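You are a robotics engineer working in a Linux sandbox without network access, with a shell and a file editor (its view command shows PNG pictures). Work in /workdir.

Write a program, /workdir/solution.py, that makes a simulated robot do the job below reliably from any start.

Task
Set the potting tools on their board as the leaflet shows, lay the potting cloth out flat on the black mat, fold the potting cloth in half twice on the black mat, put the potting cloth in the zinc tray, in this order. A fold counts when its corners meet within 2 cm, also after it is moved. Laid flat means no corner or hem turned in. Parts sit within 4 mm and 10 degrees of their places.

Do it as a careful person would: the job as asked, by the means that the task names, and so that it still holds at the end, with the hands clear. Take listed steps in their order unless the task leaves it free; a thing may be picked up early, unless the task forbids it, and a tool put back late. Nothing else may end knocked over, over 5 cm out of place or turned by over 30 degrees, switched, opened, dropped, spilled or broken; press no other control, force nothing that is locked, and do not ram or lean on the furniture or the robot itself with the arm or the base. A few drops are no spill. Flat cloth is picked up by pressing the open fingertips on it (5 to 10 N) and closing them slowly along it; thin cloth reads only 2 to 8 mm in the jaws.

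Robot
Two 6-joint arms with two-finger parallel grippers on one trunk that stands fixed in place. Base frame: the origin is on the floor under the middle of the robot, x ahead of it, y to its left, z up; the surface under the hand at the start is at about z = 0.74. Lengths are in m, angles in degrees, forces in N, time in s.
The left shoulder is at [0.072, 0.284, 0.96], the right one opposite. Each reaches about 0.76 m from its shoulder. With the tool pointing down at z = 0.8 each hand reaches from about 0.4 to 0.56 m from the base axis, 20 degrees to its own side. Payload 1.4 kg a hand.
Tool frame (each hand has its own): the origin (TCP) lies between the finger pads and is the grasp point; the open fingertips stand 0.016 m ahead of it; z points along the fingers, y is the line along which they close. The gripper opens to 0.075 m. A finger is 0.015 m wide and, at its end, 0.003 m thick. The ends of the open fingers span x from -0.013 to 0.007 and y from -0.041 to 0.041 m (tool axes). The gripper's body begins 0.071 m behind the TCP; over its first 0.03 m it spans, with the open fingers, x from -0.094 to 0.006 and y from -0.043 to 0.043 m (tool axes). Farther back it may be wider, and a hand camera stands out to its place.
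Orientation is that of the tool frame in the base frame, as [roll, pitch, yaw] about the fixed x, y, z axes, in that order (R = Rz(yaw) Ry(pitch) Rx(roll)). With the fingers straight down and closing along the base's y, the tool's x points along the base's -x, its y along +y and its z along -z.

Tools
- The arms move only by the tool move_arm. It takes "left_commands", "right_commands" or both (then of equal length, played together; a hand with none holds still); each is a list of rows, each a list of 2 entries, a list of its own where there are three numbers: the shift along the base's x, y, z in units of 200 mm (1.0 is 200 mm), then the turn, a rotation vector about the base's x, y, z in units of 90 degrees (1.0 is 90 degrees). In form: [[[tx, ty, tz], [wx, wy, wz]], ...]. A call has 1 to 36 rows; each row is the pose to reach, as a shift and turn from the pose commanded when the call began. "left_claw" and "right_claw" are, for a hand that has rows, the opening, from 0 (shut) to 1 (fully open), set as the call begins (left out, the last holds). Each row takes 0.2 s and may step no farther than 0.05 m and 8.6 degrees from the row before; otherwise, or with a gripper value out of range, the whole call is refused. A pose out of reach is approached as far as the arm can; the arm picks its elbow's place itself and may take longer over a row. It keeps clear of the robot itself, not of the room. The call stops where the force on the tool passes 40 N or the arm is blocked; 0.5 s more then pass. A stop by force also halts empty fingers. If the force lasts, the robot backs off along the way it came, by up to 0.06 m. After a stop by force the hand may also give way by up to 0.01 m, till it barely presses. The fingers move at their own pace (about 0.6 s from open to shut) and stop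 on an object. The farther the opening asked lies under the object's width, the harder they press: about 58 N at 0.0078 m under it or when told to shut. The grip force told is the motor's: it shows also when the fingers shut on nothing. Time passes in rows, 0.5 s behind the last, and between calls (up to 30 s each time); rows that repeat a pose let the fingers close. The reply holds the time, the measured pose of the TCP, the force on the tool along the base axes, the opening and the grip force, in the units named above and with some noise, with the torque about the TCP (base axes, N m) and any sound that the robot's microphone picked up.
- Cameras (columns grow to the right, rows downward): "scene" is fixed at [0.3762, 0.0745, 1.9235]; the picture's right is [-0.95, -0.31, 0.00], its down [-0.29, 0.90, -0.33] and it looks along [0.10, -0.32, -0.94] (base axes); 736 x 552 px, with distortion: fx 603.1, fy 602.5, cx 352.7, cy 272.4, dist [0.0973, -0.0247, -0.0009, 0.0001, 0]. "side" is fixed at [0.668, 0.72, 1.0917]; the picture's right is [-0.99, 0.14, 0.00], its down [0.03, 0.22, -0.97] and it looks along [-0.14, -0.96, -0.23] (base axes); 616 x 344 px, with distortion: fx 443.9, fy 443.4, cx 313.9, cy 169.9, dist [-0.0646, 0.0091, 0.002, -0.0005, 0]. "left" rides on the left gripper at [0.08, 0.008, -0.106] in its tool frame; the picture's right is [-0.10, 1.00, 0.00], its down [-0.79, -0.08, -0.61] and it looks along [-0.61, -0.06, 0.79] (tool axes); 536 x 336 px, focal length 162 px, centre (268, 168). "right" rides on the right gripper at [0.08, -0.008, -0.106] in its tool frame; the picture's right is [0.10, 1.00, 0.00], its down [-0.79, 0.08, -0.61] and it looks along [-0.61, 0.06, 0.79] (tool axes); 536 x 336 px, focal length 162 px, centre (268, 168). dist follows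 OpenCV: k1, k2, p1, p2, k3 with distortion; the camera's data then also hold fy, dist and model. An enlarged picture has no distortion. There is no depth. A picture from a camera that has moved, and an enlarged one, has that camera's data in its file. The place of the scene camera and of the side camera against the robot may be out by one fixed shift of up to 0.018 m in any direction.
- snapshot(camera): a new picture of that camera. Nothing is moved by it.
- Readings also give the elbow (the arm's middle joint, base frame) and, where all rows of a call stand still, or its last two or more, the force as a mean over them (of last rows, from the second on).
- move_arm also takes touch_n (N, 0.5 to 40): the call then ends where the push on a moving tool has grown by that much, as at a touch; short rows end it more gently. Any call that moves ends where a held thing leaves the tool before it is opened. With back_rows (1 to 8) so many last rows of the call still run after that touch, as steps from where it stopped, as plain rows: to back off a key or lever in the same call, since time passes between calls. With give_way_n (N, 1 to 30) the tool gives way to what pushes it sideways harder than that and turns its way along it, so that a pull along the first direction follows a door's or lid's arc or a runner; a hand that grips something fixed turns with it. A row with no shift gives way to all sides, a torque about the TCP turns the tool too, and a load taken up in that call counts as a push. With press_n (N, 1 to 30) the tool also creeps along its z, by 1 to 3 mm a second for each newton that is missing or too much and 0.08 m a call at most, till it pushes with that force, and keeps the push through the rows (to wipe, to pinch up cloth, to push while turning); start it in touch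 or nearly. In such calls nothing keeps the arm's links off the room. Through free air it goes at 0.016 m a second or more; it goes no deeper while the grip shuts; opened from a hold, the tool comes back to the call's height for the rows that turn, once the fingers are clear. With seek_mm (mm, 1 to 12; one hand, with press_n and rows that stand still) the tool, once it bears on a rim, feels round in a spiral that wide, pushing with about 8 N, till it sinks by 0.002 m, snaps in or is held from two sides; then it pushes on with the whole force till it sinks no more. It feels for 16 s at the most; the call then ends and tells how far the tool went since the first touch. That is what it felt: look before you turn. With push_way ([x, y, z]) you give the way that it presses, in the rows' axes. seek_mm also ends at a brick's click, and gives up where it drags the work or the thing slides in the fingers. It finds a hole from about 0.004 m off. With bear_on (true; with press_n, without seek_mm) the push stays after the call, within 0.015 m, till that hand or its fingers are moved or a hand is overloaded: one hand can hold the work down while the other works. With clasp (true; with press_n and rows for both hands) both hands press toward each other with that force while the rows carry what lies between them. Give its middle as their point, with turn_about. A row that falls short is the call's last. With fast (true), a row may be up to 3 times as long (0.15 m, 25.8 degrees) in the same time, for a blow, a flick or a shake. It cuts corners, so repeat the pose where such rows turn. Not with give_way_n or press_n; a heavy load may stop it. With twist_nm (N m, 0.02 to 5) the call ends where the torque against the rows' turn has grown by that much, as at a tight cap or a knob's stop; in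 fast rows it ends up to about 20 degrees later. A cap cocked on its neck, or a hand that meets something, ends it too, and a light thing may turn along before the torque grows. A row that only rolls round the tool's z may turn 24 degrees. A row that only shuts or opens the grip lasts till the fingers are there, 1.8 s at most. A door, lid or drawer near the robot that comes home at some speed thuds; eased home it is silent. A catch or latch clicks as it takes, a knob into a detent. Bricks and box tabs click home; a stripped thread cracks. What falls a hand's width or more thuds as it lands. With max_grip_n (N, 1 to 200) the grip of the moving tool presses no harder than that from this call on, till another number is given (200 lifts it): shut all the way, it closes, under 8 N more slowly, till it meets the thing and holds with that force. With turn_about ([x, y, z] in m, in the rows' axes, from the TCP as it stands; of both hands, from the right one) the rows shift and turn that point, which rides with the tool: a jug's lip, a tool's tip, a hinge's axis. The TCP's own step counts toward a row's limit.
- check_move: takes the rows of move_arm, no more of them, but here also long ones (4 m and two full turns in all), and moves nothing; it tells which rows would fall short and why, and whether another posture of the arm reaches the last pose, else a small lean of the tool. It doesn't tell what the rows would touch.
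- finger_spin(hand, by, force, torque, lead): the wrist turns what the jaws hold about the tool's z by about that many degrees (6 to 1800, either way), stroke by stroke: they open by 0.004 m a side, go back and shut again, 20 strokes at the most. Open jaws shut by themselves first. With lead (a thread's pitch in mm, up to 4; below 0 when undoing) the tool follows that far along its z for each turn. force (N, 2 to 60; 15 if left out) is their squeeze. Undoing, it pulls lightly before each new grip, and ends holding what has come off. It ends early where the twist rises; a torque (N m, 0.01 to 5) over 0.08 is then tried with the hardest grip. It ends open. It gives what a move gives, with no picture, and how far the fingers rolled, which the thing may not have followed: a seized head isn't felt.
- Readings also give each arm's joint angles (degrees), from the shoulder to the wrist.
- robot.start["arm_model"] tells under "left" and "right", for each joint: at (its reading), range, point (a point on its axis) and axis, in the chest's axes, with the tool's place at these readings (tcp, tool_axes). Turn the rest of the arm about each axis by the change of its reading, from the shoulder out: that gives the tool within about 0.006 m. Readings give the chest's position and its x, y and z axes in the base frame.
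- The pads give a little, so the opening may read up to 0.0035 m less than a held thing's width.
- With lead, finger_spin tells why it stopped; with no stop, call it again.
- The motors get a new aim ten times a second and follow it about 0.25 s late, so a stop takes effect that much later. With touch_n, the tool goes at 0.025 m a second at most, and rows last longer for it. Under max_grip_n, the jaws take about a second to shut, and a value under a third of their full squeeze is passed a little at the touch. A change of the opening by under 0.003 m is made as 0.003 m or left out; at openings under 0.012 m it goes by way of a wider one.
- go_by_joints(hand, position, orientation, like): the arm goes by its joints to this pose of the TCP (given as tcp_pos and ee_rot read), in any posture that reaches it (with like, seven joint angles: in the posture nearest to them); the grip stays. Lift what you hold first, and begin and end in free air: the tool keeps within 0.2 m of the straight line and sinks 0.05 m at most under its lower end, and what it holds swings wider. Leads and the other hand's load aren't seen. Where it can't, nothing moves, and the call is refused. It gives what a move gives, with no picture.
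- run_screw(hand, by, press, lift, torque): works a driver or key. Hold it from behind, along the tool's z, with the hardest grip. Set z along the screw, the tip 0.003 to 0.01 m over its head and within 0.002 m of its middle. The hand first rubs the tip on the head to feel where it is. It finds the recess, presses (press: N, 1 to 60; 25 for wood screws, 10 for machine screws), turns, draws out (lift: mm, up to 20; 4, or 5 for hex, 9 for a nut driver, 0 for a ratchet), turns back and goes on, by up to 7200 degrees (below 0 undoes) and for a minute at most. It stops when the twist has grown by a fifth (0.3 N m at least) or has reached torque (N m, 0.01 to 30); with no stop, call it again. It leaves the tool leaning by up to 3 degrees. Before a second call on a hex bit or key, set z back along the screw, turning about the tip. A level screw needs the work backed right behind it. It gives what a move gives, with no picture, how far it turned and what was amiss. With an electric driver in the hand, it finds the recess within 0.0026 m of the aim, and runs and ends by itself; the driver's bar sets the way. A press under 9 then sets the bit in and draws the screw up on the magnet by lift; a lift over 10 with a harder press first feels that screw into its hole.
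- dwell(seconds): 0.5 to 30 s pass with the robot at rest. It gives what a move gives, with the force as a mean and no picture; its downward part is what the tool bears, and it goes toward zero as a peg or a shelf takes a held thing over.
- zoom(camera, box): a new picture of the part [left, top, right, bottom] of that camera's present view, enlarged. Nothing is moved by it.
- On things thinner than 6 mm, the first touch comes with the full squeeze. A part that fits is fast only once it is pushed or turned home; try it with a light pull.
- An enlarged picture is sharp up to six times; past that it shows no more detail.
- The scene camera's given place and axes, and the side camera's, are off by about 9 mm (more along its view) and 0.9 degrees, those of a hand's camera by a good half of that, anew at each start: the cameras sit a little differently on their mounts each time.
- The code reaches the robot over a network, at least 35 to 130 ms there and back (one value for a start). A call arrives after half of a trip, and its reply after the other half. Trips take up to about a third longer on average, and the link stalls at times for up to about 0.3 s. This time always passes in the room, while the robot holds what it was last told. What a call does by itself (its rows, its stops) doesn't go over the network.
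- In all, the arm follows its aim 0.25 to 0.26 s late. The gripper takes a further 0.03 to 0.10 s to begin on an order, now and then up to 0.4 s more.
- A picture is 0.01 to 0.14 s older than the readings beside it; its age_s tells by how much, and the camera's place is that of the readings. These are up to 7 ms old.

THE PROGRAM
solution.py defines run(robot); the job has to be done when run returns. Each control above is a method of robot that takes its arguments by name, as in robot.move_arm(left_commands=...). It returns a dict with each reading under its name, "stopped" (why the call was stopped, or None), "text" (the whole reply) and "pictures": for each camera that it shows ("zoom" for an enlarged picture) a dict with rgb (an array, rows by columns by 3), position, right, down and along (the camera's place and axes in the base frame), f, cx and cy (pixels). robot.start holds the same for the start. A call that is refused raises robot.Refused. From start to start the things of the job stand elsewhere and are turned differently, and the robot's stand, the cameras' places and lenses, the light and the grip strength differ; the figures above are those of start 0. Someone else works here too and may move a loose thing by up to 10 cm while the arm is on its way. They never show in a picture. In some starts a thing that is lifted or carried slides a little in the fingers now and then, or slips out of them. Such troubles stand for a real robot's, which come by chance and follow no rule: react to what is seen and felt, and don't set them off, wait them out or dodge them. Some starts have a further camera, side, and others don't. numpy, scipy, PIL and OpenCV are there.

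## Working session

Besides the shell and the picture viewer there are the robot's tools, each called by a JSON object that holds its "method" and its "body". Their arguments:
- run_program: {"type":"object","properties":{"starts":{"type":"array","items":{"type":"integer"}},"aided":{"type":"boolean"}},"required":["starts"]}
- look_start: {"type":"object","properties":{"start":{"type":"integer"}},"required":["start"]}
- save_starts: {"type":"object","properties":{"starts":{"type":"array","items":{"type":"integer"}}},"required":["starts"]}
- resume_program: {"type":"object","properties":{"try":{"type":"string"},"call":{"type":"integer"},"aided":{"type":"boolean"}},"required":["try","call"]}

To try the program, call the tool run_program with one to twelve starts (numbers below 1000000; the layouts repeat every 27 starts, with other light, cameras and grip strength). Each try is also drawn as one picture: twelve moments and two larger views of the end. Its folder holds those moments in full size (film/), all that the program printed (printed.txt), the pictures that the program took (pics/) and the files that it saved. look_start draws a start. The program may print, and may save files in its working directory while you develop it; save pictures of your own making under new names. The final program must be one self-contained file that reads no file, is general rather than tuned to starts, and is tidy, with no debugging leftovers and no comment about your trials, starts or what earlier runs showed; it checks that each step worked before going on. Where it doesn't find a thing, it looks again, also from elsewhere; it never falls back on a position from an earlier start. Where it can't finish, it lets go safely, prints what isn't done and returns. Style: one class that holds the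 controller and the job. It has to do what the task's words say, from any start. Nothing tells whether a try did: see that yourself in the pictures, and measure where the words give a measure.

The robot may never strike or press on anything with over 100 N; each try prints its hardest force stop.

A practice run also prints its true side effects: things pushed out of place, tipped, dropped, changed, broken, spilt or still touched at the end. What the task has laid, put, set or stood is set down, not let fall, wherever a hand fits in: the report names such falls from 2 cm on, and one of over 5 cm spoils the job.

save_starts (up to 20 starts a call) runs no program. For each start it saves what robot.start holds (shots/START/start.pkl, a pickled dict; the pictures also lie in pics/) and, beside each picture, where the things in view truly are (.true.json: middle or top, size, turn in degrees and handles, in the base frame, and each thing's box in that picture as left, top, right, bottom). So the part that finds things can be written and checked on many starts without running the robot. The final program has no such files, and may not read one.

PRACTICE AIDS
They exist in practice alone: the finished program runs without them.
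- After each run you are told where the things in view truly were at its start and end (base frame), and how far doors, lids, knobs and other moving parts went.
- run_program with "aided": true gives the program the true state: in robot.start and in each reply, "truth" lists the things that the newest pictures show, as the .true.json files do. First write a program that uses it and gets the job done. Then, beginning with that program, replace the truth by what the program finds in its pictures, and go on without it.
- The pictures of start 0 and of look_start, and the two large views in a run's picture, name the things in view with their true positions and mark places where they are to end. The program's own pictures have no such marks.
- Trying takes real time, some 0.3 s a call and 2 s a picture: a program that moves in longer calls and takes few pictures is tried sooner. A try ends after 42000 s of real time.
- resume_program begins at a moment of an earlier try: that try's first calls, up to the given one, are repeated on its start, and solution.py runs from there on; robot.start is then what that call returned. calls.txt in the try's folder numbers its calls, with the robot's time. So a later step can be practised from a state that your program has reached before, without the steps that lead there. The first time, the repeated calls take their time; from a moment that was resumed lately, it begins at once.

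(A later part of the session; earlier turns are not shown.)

```bash
cd /workdir && ls src && wc -l src/* && ls runs | tail -14 && sed -n 150,200p runs/089_start135/dev.txt | cut -c1-260
```

```text
a_geom.py
b_vision.py
c_body.py
d_space.py
e_cloth_vision.py
f_items.py
g_arms.py
h_plan.py
k_items.py
m_room.py
p_cloth.py
q_fold.py
r_job.py
z_run.py
   198 src/a_geom.py
   256 src/b_vision.py
   114 src/c_body.py
    99 src/d_space.py
   264 src/e_cloth_vision.py
   341 src/f_items.py
   295 src/g_arms.py
   187 src/h_plan.py
   514 src/k_items.py
   211 src/m_room.py
   533 src/p_cloth.py
   363 src/q_fold.py
    61 src/r_job.py
     5 src/z_run.py
  3441 total
088_start120
088_start122
089_start135
089_start139
089_start141
089_start143
089_start150
089_start152
089_start155
089_start157
089_start160
089_start162
089_start168
089_start170
   floor 3.6 of 12.0 [-0.7, 0.6, 4.0]
   grip right 0.0169 [[-1.8, 3.3, -1.4], [-0.8, -0.3, 0.5]]
   in hand 0.91 0.78 [[-1.2, -0.3, -0.4], [-0.0, 1.5, 0.5]] err [ 3 -3  6] -1 tilt 5
   seat 0.97 116 [0.  0.1 0.2 1.5 0.8 1.2] sd [1.6 0.9 0.8]
   down [[-1.5, -1.1, 0.3], [0.1, 0.1, -0.1]] [-3.0, -2.1, 4.0]
   seat 0.92 139 [ 0.2 -0.   0.2  0.7  0.8  0.7] sd [1.3 0.9 1. ]
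   sits 0.83 0.65 [[1.0, -1.1, 0.5], [0.1, 1.0, 0.0]] TRUE [ 2.4 -1.8 -0.8] -0 tilt 0
===== yellow rake True TRUE [ 2.4 -1.8 -0.8] -0 tilt 0
   board share 0.83 [ 0. -0.]
   tray moved [-2.5 -2.5]
   stay purple dibber 0.48 [-2.  2. -0.] 1 err [ 1 -5  1] 0 tilt 0
   seek blue brush 0.70 True err [ 0 -3 -1] -0 tilt 0
   stay white fork 0.52 [-1.  4. -0.] 0 err [ 2 -3  2] -1 tilt 7
MOVE red spade right relay cost 4.6 lean 16 h 0.802 to [ 0.47 -0.16] t 716 
   look right 0.93 0.86 [-5.9 -7.8  4.2] err [-12 -10   5] -1 tilt 0
   floor -1.0 of 12.0 [-1.7, 7.6, 5.0]
   grip right 0.0 [[-3.2, 1.1, -2.9], [-0.2, -0.1, 0.2]]
===== red spade False TRUE [  35.6 -842.4  -15.8] 71 tilt 45
   board share 0.84 [0. 0.]
   tray moved [2.5 2.5]
   stay purple dibber 0.50 [-2.  1. -0.] 0 err [ 1 -5  1] -0 tilt 0
   seek blue brush 0.70 True err [ 0 -3 -1] -0 tilt 0
   stay red spade 0.85 [11.  2. -0.] 1 err [-5 -2  5] -0 tilt 45
   seek red spade 0.85 True err [-5 -2  5] -0 tilt 45
   stay white fork 0.49 [-1.  3. -0.] 0 err [ 1 -4  2] -0 tilt 7
MOVE blue brush left seat cost 3.7 lean 24 h 0.829 to [0.53 0.02] t 736 
   look left 0.77 0.64 [ 0.7 -3.4  1.3] err [ 1 -7  0] -0 tilt 0
   floor 2.2 of 12.0 [-3.8, 6.6, 2.6]
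   [stop] 497 stopped in row 2 (left hand): the held thing left the tool; the comman
   grip left 0.0 [[-0.7, 0.6, -1.2], [-0.3, -0.0, -0.1]]
===== blue brush False TRUE [ -45.4 -243.6  -12.8] -18 tilt 0
   board share 0.84 [-0. -0.]
   stay purple dibber 0.47 [-2.  2. -0.] 0 err [ 1 -5  1] -0 tilt 0
   stay blue brush 0.70 [ 1.  5. -0.] 0 err [ 0 -4 -1] -1 tilt 0
   seek blue brush 0.70 True err [ 0 -4 -1] -1 tilt 0
   stay yellow rake 0.55 [ 1. -2. -0.] 0 err [ 2 -5  1] -0 tilt 0
   seek red spade 0.86 True err [-6 -2  6] -0 tilt 45
   stay white fork 0.49 [-1.  4. -0.] 0 err [ 2 -3  2] -1 tilt 7
MOVE red spade right relay cost 4.7 lean 16 h 0.802 to [ 0.5  -0.16] t 767 
   look right 0.90 0.81 [-5.3 -8.3  3.9] err [-11 -10   9] -1 tilt 45
   look right 0.90 0.81 [ 2.4 -0.1  2.8] err [ -8 -11  12] 0 tilt 45
   roll 1 [ 32. 111.  34.  43.] err [-11 -10   9] -1 tilt 45
   floor -1.2 of 12.0 [-1.8, 5.7, 5.0]
   grip right 0.0 [[-6.4, 7.4, -10.4], [-1.0, -0.8, 0.1]]
===== red spade False TRUE [  36.9 -843.   -15.8] 71 tilt 45
   board share 0.84 [ 0.1 -0. ]
   stay purple dibber 0.49 [-2.  2. -0.] 0 err [ 1 -5  1] -0 tilt 0
   seek blue brush 0.70 True err [ 0 -4 -1] -1 tilt 0
   stay red spade 0.80 [ 7.  7. -0.] 1 err [-5 -3  5] -0 tilt 45
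   seek red spade 0.81 True err [-5 -3  5] -0 tilt 45
   stay white fork 0.47 [ 1.  3. -0.] 0 err [ 4 -4  2] -1 tilt 7
```

```bash
cd /workdir && cat src/k_items.py
```

```text
    # ------------------------------------------------------------ finding the potting tools

    def floor_under(self, points):
        inside = [distance_to(solid(T, (*half, 1.0)), points) < 0 for T, half in ((self.board, BOARD_HALF), (self.tray, TRAY_HALF))]
        return np.select(inside, [BOARD_Z, TRAY_Z], MAT_Z - 0.001)

    def hidden_by_items(self, cam, board):
        mask = cam.covered.astype(np.uint8)
        for item in KIT:
            for part in item.parts if item.name in self.poses else ():
                paint_hull(mask, cam, apply(board @ item.seat if item.name in self.seated else self.poses[item.name], part.points))
        return cv2.dilate(mask, np.ones((5, 5), np.uint8))

    def fit_board(self, cam, board, spread=(1e-5, 1e-5, 0.03, 0.01, 0.01, 1e-5), reaches=(6, 3, 2), about=np.eye(4)):
        """Fits the board's pose to a picture; the spread is of its turn and shift about a place on it."""
        hidden = self.hidden_by_items(cam, board)

        def moved(v):
            return nudged(board @ about, v) @ inverse(about)

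        fit = fit_outlines(lambda v: [(cam, moved(v), lambda: board_edges(cam, moved(v)), hidden)], spread, reaches, tolerance=1.3)
        fit.pose = moved(fit.v)
        return fit

    def track_furniture(self, cam, ours=False):
        """Follows the board and the tray in a scene picture; where someone else has put them is their place from then on."""
        before, fit = {"board": self.board, "tray": self.tray}, self.fit_board(cam, self.board)
        if ours or fit.share < 0.75:
            board = find_board(cam, [colour for colour in TAGS if any(name.startswith(colour) for name in self.seated)])[0]
            fit = fit if board is None else max(fit, self.fit_board(cam, board), key=lambda f: f.good * f.share)
        log('   board share %.2f' % fit.share, np.round((fit.pose - self.board)[:2, 3] * 1e3, 1))  # DEV
        self.board = fit.pose
        self.poses.update({item.name: self.board @ item.seat for item in KIT if item.name in self.seated})
        self.tray = find_tray(cam, self.tray)[0]
        if norm(self.tray - before["tray"]) > 0.003: log('   tray moved', np.round((self.tray - before["tray"])[:2, 3] * 1e3, 1))  # DEV
        for name, T in before.items():
            shift = (getattr(self, name) - T)[:3, 3]
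            self.homes[name] = shifted(self.homes.get(name, T), shift * (norm(shift) > 0.035 and not ours))
        self.choose_parking()

    def map_ground(self, cam):
        """Maps how far each place round the mat lies from anything but bare mat or table, and boxes the heaped cloth."""
        grid = box_grid(self.mat[:2, 3], (0.6, 0.6), 0.01, MAT_Z)
        pixels = project(cam, grid).reshape(121, 121, 2)
        on_mat = (distance_to(solid(self.mat, (*MAT_HALF + 0.01, 1.0)), grid) < 0).reshape(121, 121)
        bare = np.maximum(sample(likeness(cam, "mat+zinc"), pixels) * on_mat, sample(likeness(cam, "table"), pixels)) > 0.4
        free = [distance_to(s, grid + 0.008 * UP) > 0.004 for parts in self.item_solids().values() for s in parts]
        free += [self.floor_under(grid) < MAT_Z, apply(inverse(self.table_frame()), grid)[:, 0] < 0.27]
        bare = ndimage.binary_closing(bare) & np.all(free, 0).reshape(121, 121)
        self.ground = NS(origin=grid[0, :2], room=ndimage.distance_transform_edt(bare) * 0.01)
        view, self.heap = self.look_at_cloth(), []
        if view is not None:
            middle, size, angle = cv2.minAreaRect(view.outline.astype(np.float32))
            self.heap = [solid(flat_pose(*middle, MAT_Z, math.radians(angle)), (*np.maximum(np.array(size) / 2 - inset, 0), height), 0.04)
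                         for inset, height in ((0.04, 0.04), (0.07, 0.075))]

    def search_area(self, middle, camera):
        """An enlarged picture round a place, without the look-alikes on leaflet and tags, and the places in it."""
        places = box_grid(middle, (0.2, 0.2), 0.004)
        places[:, 2] = self.floor_under(places)
        cam = self.zoom_on(camera, box_corners([*middle, TABLE_Z + 0.06], [0.21, 0.21, 0.06]))
        mask, leaflet = cam.covered.astype(np.uint8), self.furniture()["leaflet"][0]
        paint_hull(mask, cam, apply(leaflet.T, box_corners([0, 0, 0], leaflet.half * [0.3, 0.9, 0.8])))
        for y in TAGS.values():
            paint_hull(mask, cam, apply(self.board, box_corners([TAG_X, y, 0], [*TAG_HALF + 0.002, 0])))
        rim = np.min([distance_to(s, places) for s in self.furniture()["tray"]], 0)
        return cover(cam, mask), places[(np.abs(apply(inverse(self.table_frame()), places)[:, 0] - 0.1) < 0.35) & (rim > 0.013)]

    def locate(self, item, areas, camera="scene"):
        """Seeks an item where it last was, else all over the table; areas holds the pictures taken so far."""
        def area(middle):
            key = tuple(middle[:2].round(3))
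            areas[key] = areas.get(key) or self.search_area(middle[:2], camera)
            return areas[key]

        seen = item.name in self.poses and stands(self.poses[item.name])
        known = self.poses.pop(item.name, pose(self.first_seen.get("squeeze bottle", self.tray)[:3, :3], self.tray[:3, 3]))
        first = {TRAY_Z: self.tray, BOARD_Z: self.board}.get(float(self.floor_under(known[:3, 3])), known)[:3, 3]
        best = seek_item(area(first)[0], item, box_grid(known[:2, 3], (0.008, 0.008), 0.004, known[2, 3] - item.rest), known) if seen else None
        if best and (best.quality < .6 or norm((best.pose - known)[:3, 3]) > .004): log('   stay', item.name, '%.2f' % best.quality, np.round((best.pose - known)[:3, 3] * 1e3), round(math.degrees(wrap(heading(best.pose[:, 0]) - heading(known[:, 0])))), dev_miss(self, item, best.pose))  # DEV
        if best is None or best.quality < (0.3 if item.name in self.seated else 1.0 if item.name in self.handled else 0.47):
            tiles = apply(self.table_frame(), box_grid((0.1, 0), (0.15, 0.72), 0.33))
            pixels, size = self.pixels_of(camera, tiles)
            tiles = tiles[(np.abs(pixels / size - 0.5) < 0.65).all(1)]
            taken = [s for name, parts in self.item_solids().items() for s in parts if name in areas["found"] | self.seated]
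            taken += [solid(P, (0, 0, 1), 0.02) for name, P in self.decoys if name == item.name]
            for middle in [first, *sorted(tiles, key=lambda p: norm(p - known[:3, 3]))]:
                cam, places = area(middle)
                places = places[np.min([distance_to(s, places) for s in taken] + [np.ones(len(places))], 0) > 0.006]
                best = better(best, seek_item(cam, item, places, known))
                if item.upright and item.name in self.handled:
                    best = better(best, seek_item(cam, item, places, known, toppled=True))
                log('   seek', item.name, best and '%.2f %s' % (best.quality, stands(best.pose)), dev_miss(self, item, best and best.pose)); dev_area(self, cam, item, places, best)  # DEV
                if best and best.quality > 0.56:
                    break
            if best is None or best.quality < 0.42:
                self.decoys = [d for d in self.decoys if d[0] != item.name]
                return
        if item.upright and stands(best.pose) and item.name in self.first_seen:
            best.pose = flat_pose(*best.pose[:3, 3], heading(known[:, 0]))
        self.poses[item.name] = best.pose
        self.first_seen.setdefault(item.name, best.pose)
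        areas["found"].add(item.name)

    def look_around(self, item):
        """Seeks an item that the scene camera does not show with the cameras of the hands."""
        for hand in self.lookouts():
            self.locate(item, {"found": set(self.poses)}, hand)
            if item.name in self.poses:
                break
        self.park()

    def review(self, items=KIT):
        """Looks over the whole table: board, tray, free ground, and which items are in their seats."""
        self.park()
        cam = self.picture("scene")
        self.track_furniture(cam)
        areas = {"found": set()}
        for item in sorted(items, key=lambda item: {"grey": 0, "pale": 2}.get(item.parts[0].colour, 1)):
            if item.name not in self.poses or shown(cam, apply(self.poses[item.name], item.parts[0].points)) > 0.7:
                self.locate(item, areas)
            shift, twist = pose_change(self.board @ item.seat, self.poses.get(item.name, self.tray))
            if norm(shift) < (0.01 if item.name in self.seated else 0.003) and norm(twist) < 0.14 and item.name not in self.rolls:
                self.seated.add(item.name)
                self.poses[item.name] = self.board @ item.seat
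            else:
                self.seated.discard(item.name)
        self.map_ground(cam)

    def look_at_item(self, hand, item, P):
        """An item's pose as a hand's camera sees it near where it is expected, or None; and the picture."""
        for reach, least in ((0.005, 0.34), (0.014, 0.24)):
            cam = self.zoom_on(hand, apply(P, item.bulk)[:, None] + box_corners([0, 0, 0], 3 * reach + 0.003))
            fit = spot_item(cam, item, P, [0.004, 0.004, 0.002 if item.upright and stands(P) else 9 * reach, reach, reach, 0.002])
            log('   look', hand, '%.2f %.2f' % (fit.quality, fit.share), np.round((fit.pose - P)[:3, 3] * 1e3, 1), dev_miss(self, item, fit.pose)); dev_pic(self, 'look', cam, item, fit.pose)  # DEV
            if fit.quality > (0.45 if item.parts[0].colour == "pale" else least):
                return nudged(P, fit.v * [0, 0, 1, 1, 1, 1]), cam
        return None, cam

    def check_roll(self, hand, item, P, cam):
        """Notes by how many eighths the tool in a picture lies rolled over; in doubt the hand looks from both sides as well."""
        if item.upright or not item.blade.parts or item.name not in self.handled:
            return self.rolls.pop(item.name, None)
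        scores, here = roll_scores(cam, item, P), self.where(hand)
        if self.rolls.pop(item.name, None) is not None or scores[1:7].max() > 0.97 * scores[0]:
            views = np.array([P @ rolled(angle) @ inverse(P) @ here for angle in (0.55, -0.55)])
            for T in views[self.pose_quality(hand, views, item.opening)[1] > 0.01]:
                self.follow({hand: [T]}, 0.03, still=3)
                seen, cam = self.look_at_item(hand, item, P)
                scores += 0.0 if seen is None else roll_scores(cam, item, seen)
                self.follow({hand: [here]}, 0.03, still=0)
            if scores.max() > 1.18 * scores[0]:
                self.rolls[item.name] = item.eighths[scores.argmax()]
            log('   roll', self.rolls.get(item.name), np.round(scores * 100), dev_miss(self, item, P))  # DEV
        return None

    def look_in_hand(self, hand, item, grasp):
        """The tool's pose in the frame of the item that it holds, which may have slid in the fingers."""
        T = self.where(hand)
        P, closing = T @ inverse(grasp), unit(T[:3, 1] * [1, 1, 0])
        cam = develop(self.zoom_on(hand, apply(P, item.bulk)[:, None] + box_corners([0, 0, 0], 0.014)), self.gains[hand])
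        axes = np.array([np.cross(closing, UP), closing, UP]).T
        near, far = (spot_item(cam, squashed(item, grasp[:3, 1], self.gap(hand)), P, [0.005, tilt, 0.008, slide, 0.0007, drop], axes)
                     for tilt, slide, drop in ((0.07, 0.003, 0.005), (0.25, 0.009, 0.009)))
        fit = far if far.quality > near.quality + 0.08 else near
        if fit is far: log('   wider %.2f %.2f' % (near.quality, far.quality))  # DEV
        log('   in hand %.2f %.2f' % (fit.quality, fit.share), np.round(pose_change(P, fit.pose) @ axes * [[1e3], [57.3]], 1).tolist(), dev_miss(self, item, fit.pose)); dev_pic(self, 'held', cam, item, fit.pose)  # DEV
        self.poses[item.name] = fit.pose if fit.quality > 0.36 else P
        return inverse(self.poses[item.name]) @ T

    def look_at_seat(self, hand, item):
        """The pose of an item's seat as a hand's camera sees it, or None if the board is not where it was."""
        cam = self.picture(hand)
        fit = self.fit_board(cam, self.board, [0.008, 0.008, 0.015, 0.005, 0.005, 0.003], (10, 6, 3, 2), item.seat)
        log('   seat %.2f %d' % (fit.share, fit.good), np.round(fit.v * np.repeat([57.3, 1e3], 3), 1), 'sd', np.round(np.sqrt(np.diag(fit.covariance))[3:] * 1e3, 1)); dev_pic(self, 'board', cam, item, fit.pose)  # DEV
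        return fit.pose @ item.seat if fit.share > 0.45 else None

    def check_seat(self, hand, item):
        """Counts an item as seated if a hand's camera shows it in its seat."""
        seat = self.look_at_seat(hand, item)
        if seat is None:
            return
        cam = self.zoom_on(hand, apply(seat, item.bulk)[:, None] + box_corners([0, 0, 0], 0.015))
        fit = spot_item(cam, item, seat, [0.02, 0.02, 0.002 if item.upright else 0.03, 0.004, 0.004, 0.0015])
        miss = pose_change(seat, fit.pose)
        log('   sits %.2f %.2f' % (fit.quality, fit.share), np.round(miss @ seat[:3, :3] * [[1e3], [57.3]], 1).tolist(), dev_seat(self, item)); dev_pic(self, 'sits', cam, item, fit.pose)  # DEV
        if item.upright and fit.quality > 0.36:
            self.handled.discard(item.name)
        if fit.quality < 0.36 or norm(miss[0, :2]) > (0.0048 if item.upright else 0.0038) or miss[0, 2] > 0.004 or norm(miss[1]) > 0.12:
            return
        self.check_roll(hand, item, fit.pose, cam)
        if item.name not in self.rolls:
            self.seated.add(item.name)

    # ------------------------------------------------------------ planning a tool's way

    def eased(self, hand, T, most=0.42):
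        """Tool poses that lean outward, about the TCP, as little as brings them well within reach."""
        out = T[:, :3, 3] - SHOULDER[hand]
        axes = np.cross(out, UP) / np.linalg.norm(out[:, :2], axis=1, keepdims=True)
        options = np.tile(T, (5, 1, 1, 1))
        for option, lean in zip(options, np.linspace(0, most, 5)):
            option[:, :3, :3] = Rotation.from_rotvec(lean * axes).as_matrix() @ T[:, :3, :3]
        ease = np.minimum(self.angles_for(hand, options)[1], 0.2) - 0.02 * np.arange(5)[:, None]
        return options[ease.argmax(0), np.arange(len(T))]

    def hover_over(self, hand, T):
        """Where a hand waits before it goes down to tool poses."""
        return self.eased(hand, (pose(p=0.05 * UP) @ T @ STAND_OFF).reshape(-1, 4, 4)).reshape(T.shape)

    def access_cost(self, hand, item, places, grasps):
        """What it costs a hand to come to an item and to leave it, for item poses that stand on one level."""
        T, floor = places @ grasps, self.floor_under(places[0, :3, 3])
        lifted = self.eased(hand, pose(p=0.04 * UP) @ T, item.sway)
        stations = np.concatenate([T, T @ blend(np.eye(4), STAND_OFF, 0.5), T @ STAND_OFF, self.hover_over(hand, T), lifted])
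        slack, room = self.pose_quality(hand, stations, item.opening, (item.name, "table", OTHER[hand], "board" * int(floor == BOARD_Z)))
        slack, room = slack.reshape(5, -1).min(0), room.reshape(5, -1).min(0)
< truncated lines 219-265 >
...spots, np.radians(np.arange(0, 360, 20)))
        room = map_value(self.ground, self.ground.room, placed(S @ tip, item.bulk[::3])).min(1, initial=1)
        return S[room > 0.015], 25 * np.maximum(0.06 - room[room > 0.015], 0)

    def easiest_grasps(self, hand, S, grasps, ends, costs):
        """For each of the poses, which grasp looks easiest between there and its end pose, and a rough cost of that."""
        best = np.argsort(costs)[:14]
        T = S[:, None] @ grasps[best]
        q, slack = self.angles_for(hand, T)
        slack = np.minimum(slack, self.angles_for(hand, pose(p=0.08 * UP) @ T)[1])
        swing = np.abs(q - self.angles_for(hand, ends[best] @ grasps[best])[0]) @ [0.5, 0.3, 0.3, 0.1, 0.3, 0.15]
        cost = costs[best] + swing + 5 * np.maximum(0.25 - slack, 0) + 50 * (slack < 0.03)
        return best[cost.argmin(1)], cost.min(1)

    def plan_move(self, item, holder=None, grasp=None, relay_cost=2.0, turning=False):
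        """The best next move of an item: into its seat, or to a place from where it can be brought there; or None.

        An item that has toppled or rolled over is set down so turned that it comes to rest nearer to the right way up;
        where no hand can raise it as it lies, it is first only turned."""
        P, seat, roll = self.poses[item.name], self.board @ item.seat, np.sign(self.rolls.get(item.name, 0))
        righting = shifted(rolled(-0.66 * roll), 0.002 * UP) if roll else np.eye(4) if stands(P) else NEARLY_RAISED
        righting = pose(TOPPLED, (item.width / 2 - item.rest) * UP) if turning else righting
        grasps = grasp[None] if holder else item.grasps if stands(P) else item.turning if turning else item.raising
        takes = {h: self.best_tilts(h, item, P, grasps) for h in HANDS} if holder is None else {holder: (np.zeros(1), P[None])}
        S, ground = self.relay_places(item, righting)
        usual = next(other for other in KIT if other.name == item.name)
        tipped, onward = S @ righting, usual.grasps
        gives = {h: self.best_tilts(h, usual, seat, onward, 90) for h in HANDS}
        if turning and len(S):
            gives = {h: self.best_places(h, item, S[::5] @ NEARLY_RAISED, ground[::5], item.raising) for h in HANDS}
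            S, onward = tipped, item.raising
        moves = []

        def least():
            return min([m.cost for m in moves] + [50])

        def consider(hand, k, target, cost, final):
            if cost < least():
                way, more = self.plan_lift(hand, item, takes[hand][1][k], target, grasps[k])
                moves.append(NS(hand=hand, grasp=grasps[k], start=takes[hand][1][k], target=target, way=way, final=final, cost=cost + more))

        for hand, (cost, _) in takes.items() if stands(P) and not roll and item is usual else ():
            more, ends = gives[hand] if holder is None else self.best_tilts(hand, item, seat, grasps, 90)
            for k in np.argsort(cost + more)[:8]:
                consider(hand, k, ends[k], (cost + more)[k], True)
        for first, second in [(a, b) for a in takes for b in HANDS if len(S) and takes[a][0].min() + gives[b][0].min() + relay_cost < least()]:
            i, a = self.easiest_grasps(first, tipped, grasps, *takes[first][::-1])
            k, b = self.easiest_grasps(second, S, onward, *gives[second][::-1])
            order = np.argsort(a + b + ground)
            order = order[np.sort(np.unique(S[order, :2, 3].round(3), axis=0, return_index=True)[1])][:60]
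            cost = (relay_cost + ground[order] + takes[first][0][i[order]] + gives[second][0][k[order]]
                    + self.access_cost(first, item, tipped[order], grasps[i[order]]) + self.access_cost(second, usual, S[order], onward[k[order]]))
            for c, n in sorted(zip(cost, order))[:6]:
                if c < least():
                    consider(first, i[n], tipped[n], c + self.plan_lift(second, item, S[n], gives[second][1][k[n]], onward[k[n]])[1], False)
        if least() >= 50 and not (stands(P) or turning):
            return self.plan_move(item, holder, grasp, relay_cost, True)
        return min((m for m in moves if m.cost < 50), key=lambda m: m.cost, default=None)

    # ------------------------------------------------------------ moving a tool

    def holds(self, hand, item):
        return max(item.width - 0.011, 0.001) < self.gap(hand) < item.width + 0.005

    def lose_item(self, hand, item, T):
        """Opens the hand and draws it back from a tool pose; how the item lies is no longer known."""
        P = self.poses[item.name]
        self.poses[item.name] = flat_pose(*P[:2, 3], float(self.floor_under(P[:3, 3])) + item.rest, heading(P[:, 0]))
        if not item.upright:
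            self.rolls[item.name] = 0
        self.work_jaws([hand], item.opening)
        self.follow({hand: [T @ STAND_OFF, self.hover_over(hand, T)]}, 0.03, still=0)

    def feel_floor(self, hand, item, T):
        """Touches the ground beside a flat item; gives the tool pose put right in height, or None if a finger stands on something."""
        P = self.poses[item.name]
        clear = item.rest - item.depth if self.floor_under(P[:3, 3]) < P[2, 3] - 0.006 else 0.0005
        for depth in (clear + 0.007, clear + 0.014):
            self.follow({hand: [shifted(T, -depth * UP)]}, 0.006, free=False)
            sunk = T[2, 3] - self.where(hand)[2, 3]
            if sunk < depth - 0.003:
                break
        log('   floor %.1f of %.1f' % (sunk * 1e3, depth * 1e3), self.reading[hand + '_ft_force'])  # DEV
        return shifted(T, (clear - sunk) * UP) if sunk > clear - 0.008 else None

    def approach_item(self, item, move):
        """Looks at an item from close by; gives the tool pose that grips it, or None."""
        hand, tilt = move.hand, inverse(self.poses[item.name]) @ move.start
        T = move.start @ move.grasp
        self.travel(hand, self.hover_over(hand, T), item.opening, still=0)
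        for count in range(3):
            self.follow({hand: [T @ STAND_OFF]}, 0.03, still=3)
            P, cam = self.look_at_item(hand, item, self.poses[item.name])
            if P is None:
                self.decoys.append((item.name, self.poses.pop(item.name)))
                break
            change, self.poses[item.name] = pose_change(self.poses[item.name], P), P
            steady = norm(change[0]) < 0.012 and norm(change[1]) < 0.1
            if not steady and self.access_cost(hand, item, (P @ tilt)[None], move.grasp[None])[0] > 50:
                break
            T = P @ tilt @ move.grasp
            if steady or count == 2:
                self.check_roll(hand, item, P, cam)
                return T
        self.follow({hand: [self.hover_over(hand, T)]}, 0.03, still=0)
        return None

    def pick_item(self, item, move):
        """Grips an item; gives the tool's pose in the item's frame, or None."""
        hand, T = move.hand, self.approach_item(item, move)
        if T is None:
            return None
        self.handled.add(item.name)
        self.delivered.discard(item.name)
        near = T @ pose(p=-(0.035 if item.upright else 0.02) * UP)
        stopped = self.follow({hand: [near]}, 0.02)
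        self.settle(hand, near, 0.0015, 2)
        goal = None if stopped else T if item.upright else self.feel_floor(hand, item, T)
        if goal is not None and not self.follow({hand: [goal]}, 0.01):
            self.settle(hand, goal, 0.002 if item.upright else 0.0012, 2)
            reached = self.where(hand)
            self.work_jaws([hand], 0, 2, max_grip_n=item.force)
            log('   grip', hand, self.gap(hand), np.round(pose_change(goal, reached) @ T[:3, :3] * [[1e3], [57.3]], 1).tolist())  # DEV
            if self.holds(hand, item):
                return move.grasp @ pose(p=(inverse(goal) @ reached)[:3, 3] * [1, 0, 1])
        self.lose_item(hand, item, T)
        return None

    def lower_item(self, hand, item, T):
        """Lowers the held item until it rests; tells whether it came down as far as this tool pose."""
        above = shifted(T, (0.018 if item.upright else 0.012) * UP)
        self.follow({hand: [above]}, 0.015)
        if self.holds(hand, item):
            self.settle(hand, above, 0.0012, 5)
        if self.holds(hand, item):
            self.follow({hand: [shifted(T, -0.005 * UP)]}, 0.007, free=False, still=2)
        log('   down', np.round(pose_change(T, self.where(hand)) * [[1e3], [57.3]], 1).tolist(), self.reading[hand + '_ft_force'])  # DEV
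        left = self.where(hand)[:3, 3] - T[:3, 3]
        if item.upright:
            return left[2] + 0.5 * max(norm(left[:2]) - 0.002, 0) < 0.0055
        return left[2] < 0.007 and norm(left[:2]) < (0.004 if left[2] < 0.0025 else 0.0025)

    def deliver(self, item, move, grasp):
        """Carries the held item where the move takes it and sets it down; gives the move made, or None if the item is lost on the way."""
        hand, ways = move.hand, [(move.way[:1], 0.015, 1), (move.way[1:], 0.04, 4)]
        for attempt in range(9):
            for way, step, still in ways:
                if self.holds(hand, item):
                    self.follow({hand: way}, step, still=still)
            if not self.holds(hand, item):
                break
            grasp, target = self.look_in_hand(hand, item, grasp), move.target
            seat = self.look_at_seat(hand, item) if move.final else self.board @ item.seat
            if seat is not None or attempt == 8:
                target = target if seat is None else seat @ inverse(self.board @ item.seat) @ target
                if (self.lower_item(hand, item, target @ grasp) or not move.final or attempt == 8) and self.holds(hand, item):
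                    self.release(hand, item, target, target @ grasp, move.final)
                    return move
            ways = [([shifted(target @ grasp, 0.025 * UP)], 0.015, 3)]
            if seat is None or attempt % 3 == 2:
                self.poses[item.name] = self.where(hand) @ inverse(grasp)
                self.track_furniture(self.picture("scene"))
                move = self.plan_move(item, hand, grasp) or NS(**{**vars(move), "way": move.way[-1:]})
                ways.append((move.way, 0.03, 4))
        log('   LOST', self.gap(hand))  # DEV
        self.poses[item.name] = self.where(hand) @ inverse(grasp)
        self.lose_item(hand, item, self.where(hand))
        return None

    def release(self, hand, item, target, T, final):
        """Lets the item slide home between the loosened fingers, then opens them and draws them back."""
        if self.rolls.get(item.name):
            T = shifted(T, 0.009 * UP - 0.008 * np.sign(T[2, 1]) * unit(T[:3, 1] * [1, 1, 0]))
            self.follow({hand: [T]}, 0.005, claws={hand: 0.045}, free=False)
        else:
            for gap in (item.width + 0.001, item.opening)[item.upright:]:
                self.work_jaws([hand], gap)
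        self.poses[item.name] = flat_pose(*target[:3, 3], heading(target[:, 0])) if stands(target) else target
        self.follow({hand: [T @ pose(p=-0.02 * UP)]}, 0.01, still=0)
        self.follow({hand: [T @ STAND_OFF]}, 0.025, still=3 * final)
        if final:
            self.delivered.add(item.name)
            self.check_seat(hand, item)
        elif item.name in self.rolls:
            self.rolls[item.name] = 0
        self.follow({hand: [self.hover_over(hand, T)]}, 0.03, still=0)

    def inspect_seat(self, item):
        """Looks from close by whether an item that the scene camera does not show in its seat is there."""
        seat, elsewhere = self.board @ item.seat, self.poses.pop(item.name, None)
        options = {h: self.best_tilts(h, item, seat, item.grasps, 90) for h in HANDS}
        hand = min(HANDS, key=lambda h: options[h][0].min())
        T, self.poses[item.name] = (options[hand][1] @ item.grasps)[options[hand][0].argmin()], seat
        self.travel(hand, self.hover_over(hand, T), item.opening, still=0)
        self.follow({hand: [T @ STAND_OFF]}, 0.03, still=3)
        self.check_seat(hand, item)
        self.follow({hand: [self.hover_over(hand, T)]}, 0.03, still=0)
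        log('   INSPECTED', item.name, item.name in self.seated)  # DEV
        if item.name in self.seated:
            self.inspected.add(item.name)
        elif elsewhere is None:
            del self.poses[item.name]
        else:
            self.poses[item.name] = elsewhere

    def choose_hold(self, item, relay_cost):
        """An item as it is held for its next move, and that move or None."""
        for held in [item] + [NS(**{**vars(item), **hold}) for hold in item.other_holds]:
            move = self.plan_move(held, relay_cost=relay_cost)
            if move:
                return held, move
        return item, None

    def bring_item(self, item):
        """Brings an item into its seat, by way of places on the table where no one grasp serves from end to end."""
        for relays in range(6 * (item.name in self.poses)):
            held, move = self.choose_hold(item, 2.0 + 2 * relays)
            log('MOVE', item.name, move and dev_move(move), 't %.0f' % self.reading['clock'], '' if held is item else held.grasps[3][0, 3])  # DEV
            if move is None:
                self.draw_near(item)
                break
            self.park([OTHER[move.hand]])
            roll, grasp = self.rolls.get(item.name), self.pick_item(held, move)
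            if grasp is not None and (roll or item.name in self.rolls):
                self.poses[item.name] = self.where(move.hand) @ inverse(grasp)
                move = self.plan_move(held, move.hand, grasp) or move
            move = None if grasp is None else self.deliver(held, move, grasp)
            if move is None or move.final or not stands(move.start):
                break
        log('=====', item.name, item.name in self.seated, dev_seat(self, item))  # DEV

    def at_seat(self, item):
        return item.name in self.poses and norm((self.poses[item.name] - self.board @ item.seat)[:3, 3]) < 0.01

    def set_tools(self):
        """Seats the items in the order of the leaflet's steps; tells whether the last look finds all of them at their seats."""
        tries = {item.name: 0 for item in KIT}
        while True:
            self.review([item for item in KIT if tries[item.name] < 7 and item.name not in self.inspected])
            waiting = [item for item in KIT if item.name not in self.seated and tries[item.name] < 7]
            if not waiting:
                return all(map(self.at_seat, KIT))
            item = min(waiting, key=lambda item: (item.step + 2 * max(tries[item.name] - 4, 0), tries[item.name]))
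            tries[item.name] += 1
            if item.name in self.delivered and not self.at_seat(item):
                self.inspect_seat(item)
            if item.name not in self.poses and tries[item.name] % 3 == 0:
                self.look_around(item)
            if item.name not in self.seated:
                self.bring_item(item)
```

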